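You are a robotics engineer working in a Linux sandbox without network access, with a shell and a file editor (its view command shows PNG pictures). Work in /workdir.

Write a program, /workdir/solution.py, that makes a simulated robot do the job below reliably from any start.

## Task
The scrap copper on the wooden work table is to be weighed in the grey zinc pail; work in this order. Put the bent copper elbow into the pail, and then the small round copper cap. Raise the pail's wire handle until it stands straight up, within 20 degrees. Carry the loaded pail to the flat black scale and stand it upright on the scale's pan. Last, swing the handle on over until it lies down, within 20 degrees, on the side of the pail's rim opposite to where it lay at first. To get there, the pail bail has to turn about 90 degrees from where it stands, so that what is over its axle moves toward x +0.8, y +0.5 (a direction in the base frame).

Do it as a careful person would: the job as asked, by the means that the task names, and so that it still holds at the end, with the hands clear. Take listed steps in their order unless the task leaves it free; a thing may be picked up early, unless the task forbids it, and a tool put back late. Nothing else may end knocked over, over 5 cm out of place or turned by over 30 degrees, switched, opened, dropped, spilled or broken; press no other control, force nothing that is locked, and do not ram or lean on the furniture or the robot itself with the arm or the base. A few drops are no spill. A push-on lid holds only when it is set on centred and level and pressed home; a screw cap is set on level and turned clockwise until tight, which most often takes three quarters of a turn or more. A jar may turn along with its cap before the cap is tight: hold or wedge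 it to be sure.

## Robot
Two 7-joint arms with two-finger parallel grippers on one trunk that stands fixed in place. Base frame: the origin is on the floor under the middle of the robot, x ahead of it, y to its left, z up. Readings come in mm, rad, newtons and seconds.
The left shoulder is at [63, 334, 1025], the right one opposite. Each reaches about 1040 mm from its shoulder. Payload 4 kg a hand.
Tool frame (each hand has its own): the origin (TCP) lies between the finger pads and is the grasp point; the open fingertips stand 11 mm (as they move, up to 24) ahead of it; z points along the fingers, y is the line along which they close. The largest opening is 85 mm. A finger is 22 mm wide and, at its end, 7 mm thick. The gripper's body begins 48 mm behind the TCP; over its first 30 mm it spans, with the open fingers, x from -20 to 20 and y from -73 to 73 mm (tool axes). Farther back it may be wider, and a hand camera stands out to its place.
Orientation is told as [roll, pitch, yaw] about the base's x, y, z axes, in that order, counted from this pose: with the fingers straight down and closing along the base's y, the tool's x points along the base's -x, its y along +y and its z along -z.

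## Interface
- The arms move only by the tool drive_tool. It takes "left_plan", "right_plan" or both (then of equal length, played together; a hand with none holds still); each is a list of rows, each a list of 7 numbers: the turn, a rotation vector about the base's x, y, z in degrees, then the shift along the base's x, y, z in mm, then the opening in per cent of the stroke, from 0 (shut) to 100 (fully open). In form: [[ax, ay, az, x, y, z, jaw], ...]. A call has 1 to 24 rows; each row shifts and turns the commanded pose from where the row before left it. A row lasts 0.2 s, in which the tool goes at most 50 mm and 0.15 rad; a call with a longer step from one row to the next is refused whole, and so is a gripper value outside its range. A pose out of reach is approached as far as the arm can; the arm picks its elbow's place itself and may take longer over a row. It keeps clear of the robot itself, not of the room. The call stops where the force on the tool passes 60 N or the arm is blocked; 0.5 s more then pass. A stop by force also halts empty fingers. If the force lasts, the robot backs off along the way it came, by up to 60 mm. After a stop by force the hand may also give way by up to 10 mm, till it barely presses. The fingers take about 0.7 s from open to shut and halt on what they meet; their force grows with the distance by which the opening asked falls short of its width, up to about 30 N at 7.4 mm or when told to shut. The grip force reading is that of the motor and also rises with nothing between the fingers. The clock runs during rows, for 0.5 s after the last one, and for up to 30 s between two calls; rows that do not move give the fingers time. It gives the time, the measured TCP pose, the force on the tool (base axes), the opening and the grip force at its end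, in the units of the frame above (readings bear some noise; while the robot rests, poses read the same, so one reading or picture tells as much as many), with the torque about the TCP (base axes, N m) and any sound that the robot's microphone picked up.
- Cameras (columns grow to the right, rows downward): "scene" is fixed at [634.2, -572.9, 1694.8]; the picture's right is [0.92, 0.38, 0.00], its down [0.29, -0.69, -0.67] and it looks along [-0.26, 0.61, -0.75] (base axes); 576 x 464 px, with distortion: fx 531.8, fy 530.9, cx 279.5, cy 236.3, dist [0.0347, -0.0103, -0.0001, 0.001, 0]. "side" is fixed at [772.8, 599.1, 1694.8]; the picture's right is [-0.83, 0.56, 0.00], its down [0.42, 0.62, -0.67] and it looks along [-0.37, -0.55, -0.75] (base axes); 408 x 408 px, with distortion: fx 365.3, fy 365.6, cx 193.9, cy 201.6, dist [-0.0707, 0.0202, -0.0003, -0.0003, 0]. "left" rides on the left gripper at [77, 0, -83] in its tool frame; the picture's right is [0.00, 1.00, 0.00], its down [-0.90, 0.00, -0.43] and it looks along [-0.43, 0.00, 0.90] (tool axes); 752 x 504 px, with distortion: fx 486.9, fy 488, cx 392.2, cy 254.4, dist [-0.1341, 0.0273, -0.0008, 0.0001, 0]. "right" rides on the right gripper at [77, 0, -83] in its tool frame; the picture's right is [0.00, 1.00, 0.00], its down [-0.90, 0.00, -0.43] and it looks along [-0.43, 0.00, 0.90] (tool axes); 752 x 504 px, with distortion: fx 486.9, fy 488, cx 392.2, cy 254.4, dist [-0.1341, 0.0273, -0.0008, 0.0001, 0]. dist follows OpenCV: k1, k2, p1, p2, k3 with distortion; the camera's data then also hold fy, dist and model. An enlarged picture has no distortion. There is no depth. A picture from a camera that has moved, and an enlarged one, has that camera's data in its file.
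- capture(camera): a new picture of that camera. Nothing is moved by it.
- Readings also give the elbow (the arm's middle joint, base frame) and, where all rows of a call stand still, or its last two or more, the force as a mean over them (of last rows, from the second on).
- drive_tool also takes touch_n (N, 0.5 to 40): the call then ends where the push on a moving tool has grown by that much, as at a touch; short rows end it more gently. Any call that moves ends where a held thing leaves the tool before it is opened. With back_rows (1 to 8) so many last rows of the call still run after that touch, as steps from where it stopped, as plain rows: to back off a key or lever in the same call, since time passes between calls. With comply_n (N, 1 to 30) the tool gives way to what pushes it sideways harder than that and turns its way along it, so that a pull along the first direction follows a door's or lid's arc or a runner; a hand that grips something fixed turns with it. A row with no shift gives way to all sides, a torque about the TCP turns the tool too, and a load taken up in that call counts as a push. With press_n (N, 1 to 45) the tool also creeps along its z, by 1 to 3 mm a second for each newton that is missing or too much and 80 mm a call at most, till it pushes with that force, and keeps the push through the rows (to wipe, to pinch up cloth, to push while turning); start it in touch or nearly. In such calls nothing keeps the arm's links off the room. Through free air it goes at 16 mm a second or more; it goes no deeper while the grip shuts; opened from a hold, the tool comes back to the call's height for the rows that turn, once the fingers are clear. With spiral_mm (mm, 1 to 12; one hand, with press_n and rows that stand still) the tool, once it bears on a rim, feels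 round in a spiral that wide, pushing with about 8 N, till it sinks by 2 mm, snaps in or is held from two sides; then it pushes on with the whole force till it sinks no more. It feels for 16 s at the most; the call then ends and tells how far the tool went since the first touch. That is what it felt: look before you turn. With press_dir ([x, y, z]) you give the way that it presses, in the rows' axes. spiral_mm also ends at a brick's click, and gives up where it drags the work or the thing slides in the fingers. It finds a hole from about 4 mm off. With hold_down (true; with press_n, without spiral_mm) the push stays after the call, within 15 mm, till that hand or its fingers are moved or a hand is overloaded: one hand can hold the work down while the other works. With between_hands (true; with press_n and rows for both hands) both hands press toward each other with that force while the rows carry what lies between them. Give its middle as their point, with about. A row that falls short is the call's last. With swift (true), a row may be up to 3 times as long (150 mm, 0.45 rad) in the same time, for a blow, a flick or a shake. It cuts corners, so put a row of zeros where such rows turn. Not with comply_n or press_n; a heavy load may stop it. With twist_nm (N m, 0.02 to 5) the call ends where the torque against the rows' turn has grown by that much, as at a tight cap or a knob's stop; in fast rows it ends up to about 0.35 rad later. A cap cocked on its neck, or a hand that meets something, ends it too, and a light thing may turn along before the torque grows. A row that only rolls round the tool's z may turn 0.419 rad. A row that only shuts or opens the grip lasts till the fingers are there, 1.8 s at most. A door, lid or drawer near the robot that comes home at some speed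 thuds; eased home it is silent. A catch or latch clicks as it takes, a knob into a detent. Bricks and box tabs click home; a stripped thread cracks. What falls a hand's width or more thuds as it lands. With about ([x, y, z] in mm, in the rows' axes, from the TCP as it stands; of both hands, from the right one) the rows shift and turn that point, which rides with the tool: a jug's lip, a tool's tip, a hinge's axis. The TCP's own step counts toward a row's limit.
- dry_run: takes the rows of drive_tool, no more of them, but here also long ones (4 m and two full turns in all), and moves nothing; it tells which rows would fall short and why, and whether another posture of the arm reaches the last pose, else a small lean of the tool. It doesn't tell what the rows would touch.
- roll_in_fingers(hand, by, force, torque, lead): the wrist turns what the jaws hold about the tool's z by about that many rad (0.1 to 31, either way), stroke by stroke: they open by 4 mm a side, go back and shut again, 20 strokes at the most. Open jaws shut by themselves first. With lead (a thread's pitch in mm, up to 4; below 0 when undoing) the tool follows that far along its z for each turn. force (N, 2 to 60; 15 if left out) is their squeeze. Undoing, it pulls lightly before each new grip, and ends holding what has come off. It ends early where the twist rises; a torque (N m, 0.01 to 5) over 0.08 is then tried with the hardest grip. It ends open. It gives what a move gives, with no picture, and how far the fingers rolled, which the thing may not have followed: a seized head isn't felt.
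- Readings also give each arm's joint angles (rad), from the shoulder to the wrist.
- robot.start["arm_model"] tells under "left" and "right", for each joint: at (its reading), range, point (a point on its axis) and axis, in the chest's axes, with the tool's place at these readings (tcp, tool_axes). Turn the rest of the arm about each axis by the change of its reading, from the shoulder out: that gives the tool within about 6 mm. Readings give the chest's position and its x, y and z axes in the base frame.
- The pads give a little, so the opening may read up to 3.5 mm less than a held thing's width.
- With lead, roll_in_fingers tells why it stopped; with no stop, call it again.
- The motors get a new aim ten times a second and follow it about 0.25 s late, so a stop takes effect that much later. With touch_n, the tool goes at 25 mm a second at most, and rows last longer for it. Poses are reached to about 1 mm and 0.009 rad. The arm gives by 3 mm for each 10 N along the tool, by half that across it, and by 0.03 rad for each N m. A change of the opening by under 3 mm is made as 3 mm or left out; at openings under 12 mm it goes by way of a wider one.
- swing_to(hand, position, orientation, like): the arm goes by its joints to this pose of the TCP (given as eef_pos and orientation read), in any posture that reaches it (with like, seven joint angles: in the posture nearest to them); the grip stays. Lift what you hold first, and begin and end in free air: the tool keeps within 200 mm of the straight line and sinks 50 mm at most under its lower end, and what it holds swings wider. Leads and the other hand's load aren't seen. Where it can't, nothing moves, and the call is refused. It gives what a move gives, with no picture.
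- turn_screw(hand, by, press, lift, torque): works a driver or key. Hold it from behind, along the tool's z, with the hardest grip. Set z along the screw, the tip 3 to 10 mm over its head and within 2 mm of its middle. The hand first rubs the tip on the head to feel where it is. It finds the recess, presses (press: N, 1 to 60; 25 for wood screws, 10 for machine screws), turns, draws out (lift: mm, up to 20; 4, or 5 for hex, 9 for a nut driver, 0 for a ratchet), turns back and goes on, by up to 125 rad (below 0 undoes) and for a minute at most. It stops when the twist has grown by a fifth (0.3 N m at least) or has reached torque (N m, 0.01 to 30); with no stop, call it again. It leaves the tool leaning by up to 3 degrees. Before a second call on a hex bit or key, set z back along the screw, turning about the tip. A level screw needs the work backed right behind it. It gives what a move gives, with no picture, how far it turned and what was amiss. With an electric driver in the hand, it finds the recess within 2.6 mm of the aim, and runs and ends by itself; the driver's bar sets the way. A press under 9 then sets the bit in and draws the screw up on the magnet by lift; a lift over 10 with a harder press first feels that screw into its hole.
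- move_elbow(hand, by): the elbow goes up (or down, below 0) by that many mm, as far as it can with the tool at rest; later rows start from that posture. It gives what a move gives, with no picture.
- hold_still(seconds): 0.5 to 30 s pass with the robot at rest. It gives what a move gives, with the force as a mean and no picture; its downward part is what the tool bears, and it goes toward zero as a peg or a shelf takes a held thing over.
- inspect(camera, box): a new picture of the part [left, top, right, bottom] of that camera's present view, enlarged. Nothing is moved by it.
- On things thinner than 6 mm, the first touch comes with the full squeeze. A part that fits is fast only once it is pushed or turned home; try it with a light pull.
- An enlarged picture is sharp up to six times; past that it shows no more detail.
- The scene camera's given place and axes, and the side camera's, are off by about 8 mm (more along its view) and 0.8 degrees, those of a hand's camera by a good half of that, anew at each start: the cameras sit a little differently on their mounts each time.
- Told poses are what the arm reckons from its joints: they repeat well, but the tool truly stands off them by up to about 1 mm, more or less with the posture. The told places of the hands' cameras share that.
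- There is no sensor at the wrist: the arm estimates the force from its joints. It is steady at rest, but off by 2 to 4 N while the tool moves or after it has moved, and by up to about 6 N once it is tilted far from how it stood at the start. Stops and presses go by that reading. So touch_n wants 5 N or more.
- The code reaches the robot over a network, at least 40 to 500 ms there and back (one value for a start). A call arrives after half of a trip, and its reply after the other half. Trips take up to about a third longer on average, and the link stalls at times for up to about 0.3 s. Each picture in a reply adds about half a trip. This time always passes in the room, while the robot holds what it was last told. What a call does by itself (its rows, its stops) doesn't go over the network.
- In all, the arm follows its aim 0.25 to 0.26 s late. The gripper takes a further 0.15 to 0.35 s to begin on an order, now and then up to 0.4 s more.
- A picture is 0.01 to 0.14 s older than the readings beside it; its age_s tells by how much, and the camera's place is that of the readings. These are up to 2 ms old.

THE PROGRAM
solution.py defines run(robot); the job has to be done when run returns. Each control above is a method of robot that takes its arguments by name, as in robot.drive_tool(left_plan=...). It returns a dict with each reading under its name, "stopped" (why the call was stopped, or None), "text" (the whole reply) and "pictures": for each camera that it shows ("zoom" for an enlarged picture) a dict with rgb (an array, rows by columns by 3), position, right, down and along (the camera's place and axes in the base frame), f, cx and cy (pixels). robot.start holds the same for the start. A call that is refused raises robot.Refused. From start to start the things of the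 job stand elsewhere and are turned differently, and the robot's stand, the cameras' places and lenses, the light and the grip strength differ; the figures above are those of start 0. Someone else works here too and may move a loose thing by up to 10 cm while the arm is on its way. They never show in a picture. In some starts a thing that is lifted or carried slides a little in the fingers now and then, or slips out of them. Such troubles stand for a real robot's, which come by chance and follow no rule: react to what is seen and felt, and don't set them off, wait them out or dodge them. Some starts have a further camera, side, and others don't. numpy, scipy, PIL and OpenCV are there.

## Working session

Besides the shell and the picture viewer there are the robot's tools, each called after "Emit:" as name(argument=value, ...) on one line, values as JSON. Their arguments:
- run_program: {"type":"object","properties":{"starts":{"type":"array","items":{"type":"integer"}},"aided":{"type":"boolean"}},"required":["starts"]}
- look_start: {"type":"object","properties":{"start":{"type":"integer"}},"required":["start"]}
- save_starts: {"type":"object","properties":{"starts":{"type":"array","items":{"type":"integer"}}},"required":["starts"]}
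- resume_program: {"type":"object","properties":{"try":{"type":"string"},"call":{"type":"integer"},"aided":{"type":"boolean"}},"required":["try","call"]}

Start 0 reads:
time: 0.0
left_eef_pos: [361.7, 101.7, 1194.6]
left_orientation: [0.0, 0.0, -0.002]
left_ft_force: [0.0, 0.0, 0.0]
left_ft_torque: [0.0, 0.0, 0.0]
left_grip_width: 85.2
left_grip_force: 0.1
left_joint angles: [0.581, 0.171, -0.082, 1.192, 0.016, 1.778, 2.484]
left_elbow: [123.0, 294.9, 1438.9]
right_eef_pos: [341.3, -159.0, 1226.0]
right_orientation: [0.0, 0.0, 0.0]
right_ft_force: [0.0, 0.0, 0.0]
right_ft_torque: [0.0, 0.0, 0.0]
right_grip_width: 85.2
right_grip_force: 0.0
right_joint angles: [0.515, 0.068, -0.031, 1.21, 0.003, 1.864, 2.597]
right_elbow: [87.1, -321.0, 1445.2]
chest position: [-0.0, 0.0, 1024.9]
chest axes: [[1.0, 0.0, 0.0], [0.0, 1.0, 0.0], [0.0, 0.0, 1.0]]
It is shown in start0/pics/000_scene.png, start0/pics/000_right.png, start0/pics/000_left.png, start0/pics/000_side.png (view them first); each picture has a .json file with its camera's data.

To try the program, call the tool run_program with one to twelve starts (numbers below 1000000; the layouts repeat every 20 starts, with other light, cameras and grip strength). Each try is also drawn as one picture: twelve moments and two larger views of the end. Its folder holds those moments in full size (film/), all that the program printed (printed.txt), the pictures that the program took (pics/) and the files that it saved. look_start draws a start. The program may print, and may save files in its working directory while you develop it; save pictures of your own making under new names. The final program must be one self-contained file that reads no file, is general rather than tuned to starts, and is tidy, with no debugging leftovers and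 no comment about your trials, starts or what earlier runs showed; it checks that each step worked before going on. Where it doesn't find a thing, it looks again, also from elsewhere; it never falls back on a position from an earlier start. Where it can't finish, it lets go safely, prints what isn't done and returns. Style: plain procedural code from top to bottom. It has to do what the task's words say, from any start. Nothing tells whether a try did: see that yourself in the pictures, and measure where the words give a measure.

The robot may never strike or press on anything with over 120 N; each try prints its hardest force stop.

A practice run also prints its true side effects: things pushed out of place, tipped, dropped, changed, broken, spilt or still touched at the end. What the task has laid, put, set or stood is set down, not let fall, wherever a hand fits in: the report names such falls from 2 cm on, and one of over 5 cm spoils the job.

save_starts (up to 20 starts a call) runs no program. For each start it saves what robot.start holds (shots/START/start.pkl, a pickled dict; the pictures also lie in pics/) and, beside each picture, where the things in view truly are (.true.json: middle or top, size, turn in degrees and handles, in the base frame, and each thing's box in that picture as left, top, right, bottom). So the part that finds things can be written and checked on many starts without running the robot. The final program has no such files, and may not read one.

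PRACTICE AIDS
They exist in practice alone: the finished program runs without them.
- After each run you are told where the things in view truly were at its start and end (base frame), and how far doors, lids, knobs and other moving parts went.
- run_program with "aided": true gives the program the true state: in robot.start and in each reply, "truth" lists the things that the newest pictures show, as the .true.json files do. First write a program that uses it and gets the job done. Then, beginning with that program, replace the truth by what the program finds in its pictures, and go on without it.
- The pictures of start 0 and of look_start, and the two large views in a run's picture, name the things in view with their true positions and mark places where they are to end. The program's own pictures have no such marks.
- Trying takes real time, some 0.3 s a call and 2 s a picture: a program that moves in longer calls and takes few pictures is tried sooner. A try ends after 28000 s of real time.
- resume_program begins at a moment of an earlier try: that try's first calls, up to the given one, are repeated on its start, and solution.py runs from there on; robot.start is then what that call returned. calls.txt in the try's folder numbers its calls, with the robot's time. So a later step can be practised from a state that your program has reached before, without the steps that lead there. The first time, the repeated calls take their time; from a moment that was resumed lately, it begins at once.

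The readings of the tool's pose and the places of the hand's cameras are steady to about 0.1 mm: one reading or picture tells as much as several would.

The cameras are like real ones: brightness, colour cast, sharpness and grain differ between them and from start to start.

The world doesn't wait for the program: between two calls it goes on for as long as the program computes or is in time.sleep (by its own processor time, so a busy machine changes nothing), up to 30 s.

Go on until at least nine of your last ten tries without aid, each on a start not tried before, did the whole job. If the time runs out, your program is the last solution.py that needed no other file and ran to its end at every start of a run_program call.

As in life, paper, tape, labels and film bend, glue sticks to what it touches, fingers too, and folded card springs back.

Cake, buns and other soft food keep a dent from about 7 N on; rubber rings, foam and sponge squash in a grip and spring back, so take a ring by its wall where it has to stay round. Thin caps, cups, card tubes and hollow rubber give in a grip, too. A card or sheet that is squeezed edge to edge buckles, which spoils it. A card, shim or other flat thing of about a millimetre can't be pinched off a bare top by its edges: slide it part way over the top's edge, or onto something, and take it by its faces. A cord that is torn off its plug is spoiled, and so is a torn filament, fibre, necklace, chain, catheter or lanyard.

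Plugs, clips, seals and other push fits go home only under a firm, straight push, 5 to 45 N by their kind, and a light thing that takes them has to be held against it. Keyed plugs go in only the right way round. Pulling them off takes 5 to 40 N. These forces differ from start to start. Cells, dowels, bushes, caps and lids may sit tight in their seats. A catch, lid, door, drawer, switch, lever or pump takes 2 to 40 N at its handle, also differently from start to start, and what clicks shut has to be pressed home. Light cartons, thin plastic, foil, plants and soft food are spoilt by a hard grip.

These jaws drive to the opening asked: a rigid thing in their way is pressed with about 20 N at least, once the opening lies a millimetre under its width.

```bash
cd /workdir; ls -laR . | head -50; cat start0/pics/*.json; nproc; free -g; python3 -c "import cv2, numpy, scipy, sys; print(cv2.__version__, numpy.__version__, scipy.__version__, sys.version)"
```

```text
.:
total 16
drwxr-xr-x  4 agent agent 4096 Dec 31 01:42 .
drwxr-xr-x 22 root  root  4096 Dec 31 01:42 ..
drwxr-xr-x  2 agent agent 4096 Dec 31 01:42 pics
drwxr-xr-x  3 agent agent 4096 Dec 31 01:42 start0

./pics:
total 8
drwxr-xr-x 2 agent agent 4096 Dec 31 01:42 .
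drwxr-xr-x 4 agent agent 4096 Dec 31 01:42 ..

./start0:
total 12
drwxr-xr-x 3 agent agent 4096 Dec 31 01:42 .
drwxr-xr-x 4 agent agent 4096 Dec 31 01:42 ..
drwxr-xr-x 2 agent agent 4096 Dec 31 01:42 pics

./start0/pics:
total 1472
drwxr-xr-x 2 agent agent   4096 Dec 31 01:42 .
drwxr-xr-x 3 agent agent   4096 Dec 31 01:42 ..
-rw-r--r-- 1 agent agent    272 Jan  1  1970 000_left.json
-rw-r--r-- 1 agent agent 437064 Jan  1  1970 000_left.png
-rw-r--r-- 1 agent agent    271 Jan  1  1970 000_right.json
-rw-r--r-- 1 agent agent 431489 Jan  1  1970 000_right.png
-rw-r--r-- 1 agent agent    272 Jan  1  1970 000_scene.json
-rw-r--r-- 1 agent agent 345682 Jan  1  1970 000_scene.png
-rw-r--r-- 1 agent agent    276 Jan  1  1970 000_side.json
-rw-r--r-- 1 agent agent 260575 Jan  1  1970 000_side.png
{"position": [284.7, 102.3, 1278.7], "right": [0.002, 1.0, -0.0002], "down": [0.9026, -0.0017, 0.4304], "along": [0.4304, -0.001, -0.9026], "f": 486.9, "cx": 392.2, "cy": 254.4, "fy": 488.0, "dist": [-0.1341, 0.0273, -0.0008, 0.0001, 0], "model": "radial", "age_s": 0.098}{"position": [264.2, -159.0, 1308.2], "right": [0.0005, 1.0, -0.001], "down": [0.9027, -0.0, 0.4304], "along": [0.4304, -0.0012, -0.9027], "f": 486.9, "cx": 392.2, "cy": 254.4, "fy": 488.0, "dist": [-0.1341, 0.0273, -0.0008, 0.0001, 0], "model": "radial", "age_s": 0.079}{"position": [634.2, -572.9, 1694.8], "right": [0.923, 0.3849, 0.0], "down": [0.2874, -0.6891, -0.6653], "along": [-0.2561, 0.614, -0.7466], "f": 531.8, "cx": 279.5, "cy": 236.3, "fy": 530.9, "dist": [0.0347, -0.0103, -0.0001, 0.001, 0], "model": "radial", "age_s": 0.091}{"position": [772.8, 599.1, 1694.8], "right": [-0.8289, 0.5594, 0.0], "down": [0.4176, 0.6189, -0.6652], "along": [-0.3721, -0.5514, -0.7466], "f": 365.3, "cx": 193.9, "cy": 201.6, "fy":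 365.6, "dist": [-0.0707, 0.0202, -0.0003, -0.0003, 0], "model": "radial", "age_s": 0.077}2
               total        used        free      shared  buff/cache   available
Mem:               3           0           3           0           0           3
Swap:              0           0           0
4.12.0 2.3.5 1.16.1 3.13.15 (main, Aug  5 2026, 12:25:43) [GCC 15.3.0]
```

View /workdir/start0/pics/000_scene.png

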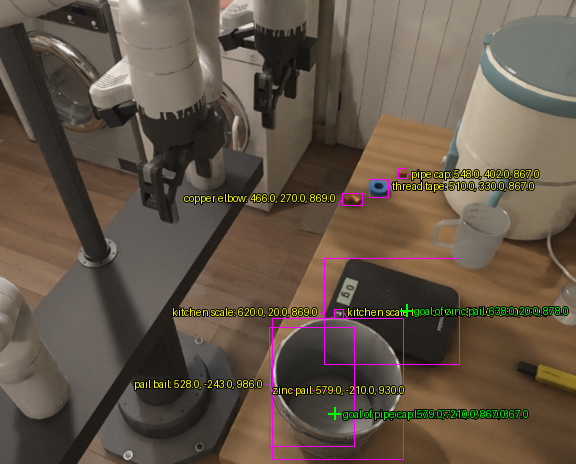

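View /workdir/start0/pics/000_right.png

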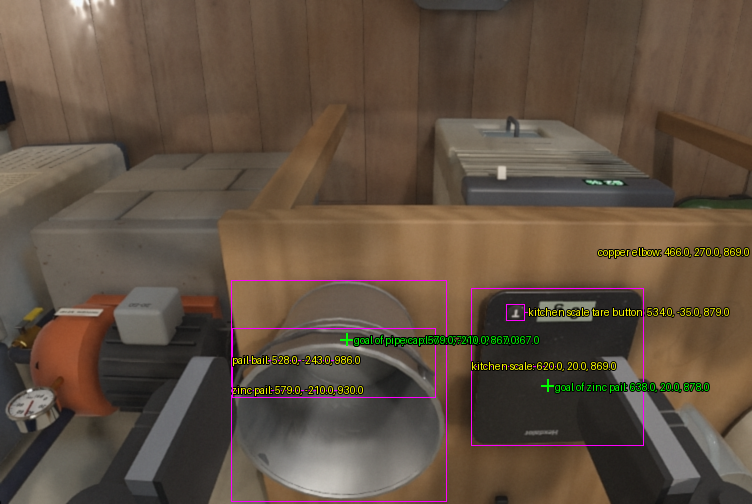

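View /workdir/start0/pics/000_left.png

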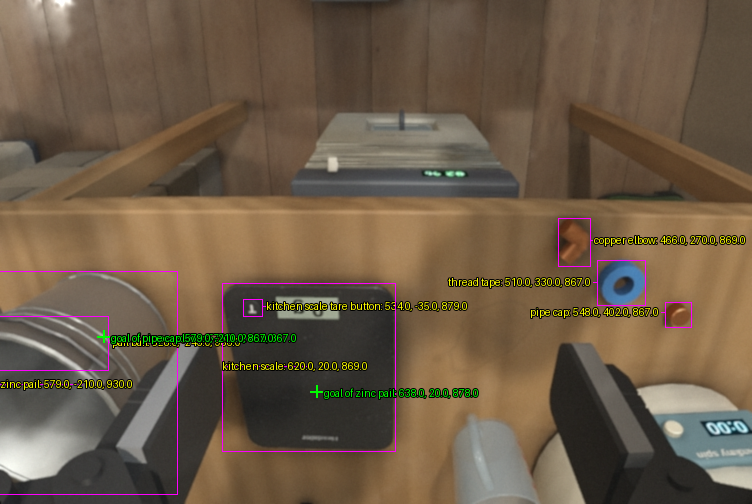

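View /workdir/start0/pics/000_side.png

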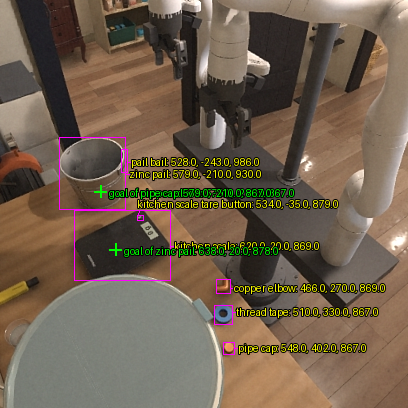

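Emit:
save_starts(starts=[0,1,2,3,4,5,6,7,8,9,10,11,12,13,14,15,16,17,18,19])

```text
shots/0: start.pkl, pics/000_scene.true.json, pics/000_right.true.json, pics/000_left.true.json, pics/000_side.true.json
shots/1: start.pkl, pics/000_scene.true.json, pics/000_right.true.json, pics/000_left.true.json, pics/000_side.true.json
shots/2: start.pkl, pics/000_scene.true.json, pics/000_right.true.json, pics/000_left.true.json, pics/000_side.true.json
shots/3: start.pkl, pics/000_scene.true.json, pics/000_right.true.json, pics/000_left.true.json, pics/000_side.true.json
shots/4: start.pkl, pics/000_scene.true.json, pics/000_right.true.json, pics/000_left.true.json, pics/000_side.true.json
shots/5: start.pkl, pics/000_scene.true.json, pics/000_right.true.json, pics/000_left.true.json, pics/000_side.true.json
shots/6: start.pkl, pics/000_scene.true.json, pics/000_right.true.json, pics/000_left.true.json, pics/000_side.true.json
shots/7: start.pkl, pics/000_scene.true.json, pics/000_right.true.json, pics/000_left.true.json, pics/000_side.true.json
shots/8: start.pkl, pics/000_scene.true.json, pics/000_right.true.json, pics/000_left.true.json, pics/000_side.true.json
shots/9: start.pkl, pics/000_scene.true.json, pics/000_right.true.json, pics/000_left.true.json, pics/000_side.true.json
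shots/10: start.pkl, pics/000_scene.true.json, pics/000_right.true.json, pics/000_left.true.json, pics/000_side.true.json
shots/11: start.pkl, pics/000_scene.true.json, pics/000_right.true.json, pics/000_left.true.json, pics/000_side.true.json
shots/12: start.pkl, pics/000_scene.true.json, pics/000_right.true.json, pics/000_left.true.json, pics/000_side.true.json
shots/13: start.pkl, pics/000_scene.true.json, pics/000_right.true.json, pics/000_left.true.json, pics/000_side.true.json
shots/14: start.pkl, pics/000_scene.true.json, pics/000_right.true.json, pics/000_left.true.json, pics/000_side.true.json
shots/15: start.pkl, pics/000_scene.true.json, pics/000_right.true.json, pics/000_left.true.json, pics/000_side.true.json
shots/16: start.pkl, pics/000_scene.true.json, pics/000_right.true.json, pics/000_left.true.json, pics/000_side.true.json
shots/17: start.pkl, pics/000_scene.true.json, pics/000_right.true.json, pics/000_left.true.json, pics/000_side.true.json
shots/18: start.pkl, pics/000_scene.true.json, pics/000_right.true.json, pics/000_left.true.json, pics/000_side.true.json
shots/19: start.pkl, pics/000_scene.true.json, pics/000_right.true.json, pics/000_left.true.json, pics/000_side.true.json
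```

```bash
cd /workdir; ls shots/0 shots/0/pics; cat shots/0/pics/000_scene.true.json; echo; python3 -c "
import pickle
s=pickle.load(open('shots/0/start.pkl','rb'))
for k,v in s.items():
    if k=='pictures':
        for c,p in v.items(): print(c,{kk:(vv if kk!='rgb' else vv.shape) for kk,vv in p.items()})
    else: print(k,':',v)
"
```

```text
shots/0:
pics
start.pkl

shots/0/pics:
000_left.json
000_left.png
000_left.true.json
000_right.json
000_right.png
000_right.true.json
000_scene.json
000_scene.png
000_scene.true.json
000_side.json
000_side.png
000_side.true.json
{"time_s": 0.0, "things": [{"name": "copper elbow", "centre": [466.0, 270.0, 869.0], "size": [34.0, 34.0, 19.0], "yaw": 144.0, "tilt": 0, "foot_top_z": [859.0, 879.0], "box": [342, 193, 362, 205]}, {"name": "zinc pail", "centre": [579.0, -210.0, 930.0], "size": [180.0, 175.0, 140.0], "yaw": 122.0, "tilt": 0, "foot_top_z": [860.0, 1000.0], "box": [272, 318, 403, 459]}, {"name": "pipe cap", "centre": [548.0, 402.0, 867.0], "size": [22.0, 22.0, 15.0], "yaw": 22.0, "tilt": 0, "foot_top_z": [860.0, 875.0], "box": [398, 168, 407, 178]}, {"name": "pail bail", "centre": [528.0, -243.0, 986.0], "handles": [[497.0, -262.0, 986.0]], "moves": "turns", "axis": [-0.54, 0.84, 0.0], "pivot": [579.0, -210.0, 986.0], "now": -0.0, "shut_open": [0.0, 180.0], "box": [269, 327, 354, 446]}, {"name": "kitchen scale pan", "top": [638.0, 20.0, 878.0], "size": [146.0, 140.0], "yaw": -90.0}, {"name": "kitchen scale tare button", "centre": [534.0, -35.0, 879.0], "handles": [[534.0, -35.0, 881.0]], "moves": "slides", "axis": [0.0, 0.0, -1.0], "now": -0.0, "shut_open": [0.0, 2.0], "box": [334, 309, 343, 318]}, {"name": "kitchen scale", "centre": [620.0, 20.0, 869.0], "size": [170.0, 220.0, 18.0], "yaw": -90.0, "tilt": 0, "foot_top_z":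 [860.0, 878.0], "box": [324, 258, 459, 364]}, {"name": "thread tape", "centre": [510.0, 330.0, 867.0], "size": [41.0, 41.0, 14.0], "yaw": 6.0, "tilt": 0, "foot_top_z": [860.0, 874.0], "box": [369, 179, 388, 197]}]}
stopped : None
text : time: 0.0
left_eef_pos: [361.7, 101.7, 1194.6]
left_orientation: [0.0, 0.0, -0.002]
left_ft_force: [0.0, 0.0, 0.0]
left_ft_torque: [0.0, 0.0, 0.0]
left_grip_width: 85.2
left_grip_force: 0.1
left_joint angles: [0.581, 0.171, -0.082, 1.192, 0.016, 1.778, 2.484]
left_elbow: [123.0, 294.9, 1438.9]
right_eef_pos: [341.3, -159.0, 1226.0]
right_orientation: [0.0, 0.0, 0.0]
right_ft_force: [0.0, 0.0, 0.0]
right_ft_torque: [0.0, 0.0, 0.0]
right_grip_width: 85.2
right_grip_force: 0.0
right_joint angles: [0.515, 0.068, -0.031, 1.21, 0.003, 1.864, 2.597]
right_elbow: [87.1, -321.0, 1445.2]
chest position: [-0.0, 0.0, 1024.9]
chest axes: [[1.0, 0.0, 0.0], [0.0, 1.0, 0.0], [0.0, 0.0, 1.0]]
time : 0.0
left_eef_pos : [361.7, 101.7, 1194.6]
left_orientation : [0.0, 0.0, -0.002]
left_ft_force : [0.0, 0.0, 0.0]
left_ft_torque : [0.0, 0.0, 0.0]
left_grip_width : 85.2
left_grip_force : 0.1
left_joint angles : [0.581, 0.171, -0.082, 1.192, 0.016, 1.778, 2.484]
left_elbow : [123.0, 294.9, 1438.9]
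right_eef_pos : [341.3, -159.0, 1226.0]
right_orientation : [0.0, 0.0, 0.0]
right_ft_force : [0.0, 0.0, 0.0]
right_ft_torque : [0.0, 0.0, 0.0]
right_grip_width : 85.2
right_grip_force : 0.0
right_joint angles : [0.515, 0.068, -0.031, 1.21, 0.003, 1.864, 2.597]
right_elbow : [87.1, -321.0, 1445.2]
chest position : [-0.0, 0.0, 1024.9]
chest axes : [[1.0, 0.0, 0.0], [0.0, 1.0, 0.0], [0.0, 0.0, 1.0]]
scene {'position': array([ 634.2, -572.9, 1694.8]), 'right': array([0.923 , 0.3849, 0.    ]), 'down': array([ 0.2874, -0.6891, -0.6653]), 'along': array([-0.2561,  0.614 , -0.7466]), 'f': 531.8, 'cx': 279.5, 'cy': 236.3, 'fy': 530.9, 'dist': array([ 0.0347, -0.0103, -0.0001,  0.001 ,  0.    ]), 'model': 'radial', 'age_s': 0.091, 'rgb': (464, 576, 3)}
right {'position': array([ 264.2, -159. , 1308.2]), 'right': array([ 5.e-04,  1.e+00, -1.e-03]), 'down': array([ 0.9027, -0.    ,  0.4304]), 'along': array([ 0.4304, -0.0012, -0.9027]), 'f': 486.9, 'cx': 392.2, 'cy': 254.4, 'fy': 488.0, 'dist': array([-1.341e-01,  2.730e-02, -8.000e-04,  1.000e-04,  0.000e+00]), 'model': 'radial', 'age_s': 0.079, 'rgb': (504, 752, 3)}
left {'position': array([ 284.7,  102.3, 1278.7]), 'right': array([ 2.e-03,  1.e+00, -2.e-04]), 'down': array([ 0.9026, -0.0017,  0.4304]), 'along': array([ 0.4304, -0.001 , -0.9026]), 'f': 486.9, 'cx': 392.2, 'cy': 254.4, 'fy': 488.0, 'dist': array([-1.341e-01,  2.730e-02, -8.000e-04,  1.000e-04,  0.000e+00]), 'model': 'radial', 'age_s': 0.098, 'rgb': (504, 752, 3)}
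side {'position': array([ 772.8,  599.1, 1694.8]), 'right': array([-0.8289,  0.5594,  0.    ]), 'down': array([ 0.4176,  0.6189, -0.6652]), 'along': array([-0.3721, -0.5514, -0.7466]), 'f': 365.3, 'cx': 193.9, 'cy': 201.6, 'fy': 365.6, 'dist': array([-0.0707,  0.0202, -0.0003, -0.0003,  0.    ]), 'model': 'radial', 'age_s': 0.077, 'rgb': (408, 408, 3)}
arm_model : {'left': {'at': [0.58119, 0.17157, -0.08273, 1.19223, 0.01501, 1.77797, 2.48308], 'range': [[-3.05433, 3.05433], [-2.19911, 2.19911], [-3.05433, 3.05433], [0.03491, 2.53073], [-3.05433, 3.05433], [-2.04204, 2.04204], [-3.05433, 3.05433]], 'point': [[60.0, 330.0, -128.4], [63.0, 334.5, 0.0], [96.5, 320.1, 207.3], [122.6, 295.4, 414.7], [279.8, 165.3, 457.7], [361.6, 101.6, 479.5], [361.6, 101.5, 312.1]], 'axis': [[0.0, 0.0, -1.0], [0.5491, 0.8358, 0.0], [0.1427, -0.0937, 0.9853], [0.6153, 0.7882, -0.0141], [0.7732, -0.5998, 0.206], [0.6129, 0.7902, 0.0007], [0.0006, 0.0003, -1.0]], 'slides': [False, False, False, False, False, False, False], 'tcp': [361.7, 101.6, 170.0], 'tool_axes': [[-1.0, 0.0012, -0.0006], [0.0012, 1.0, 0.0003], [0.0006, 0.0003, -1.0]]}, 'right': {'at': [0.51417, 0.06772, -0.03176, 1.20934, 0.00279, 1.86454, 2.59653], 'range': [[-3.05433, 3.05433], [-2.19911, 2.19911], [-3.05433, 3.05433], [0.03491, 2.53073], [-3.05433, 3.05433], [-2.04204, 2.04204], [-3.05433, 3.05433]], 'point': [[60.0, -330.0, -128.4], [62.6, -334.7, 0.0], [78.2, -333.2, 209.9], [87.3, -320.8, 419.8], [254.5, -211.9, 480.2], [341.1, -159.1, 510.8], [341.1, -159.0, 343.4]], 'axis': [[0.0, 0.0, 1.0], [-0.4918, 0.8707, 0.0], [-0.059, -0.0333, -0.9977], [-0.5192, 0.8547, 0.0022], [-0.8184, -0.4964, -0.2895], [-0.5185, 0.8551, -0.0005], [-0.0002, 0.0004, 1.0]], 'slides': [False, False, False, False, False, False, False], 'tcp':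 [341.1, -159.1, 201.3], 'tool_axes': [[-1.0, 0.0, -0.0002], [0.0, 1.0, -0.0004], [0.0002, -0.0004, -1.0]]}}
```

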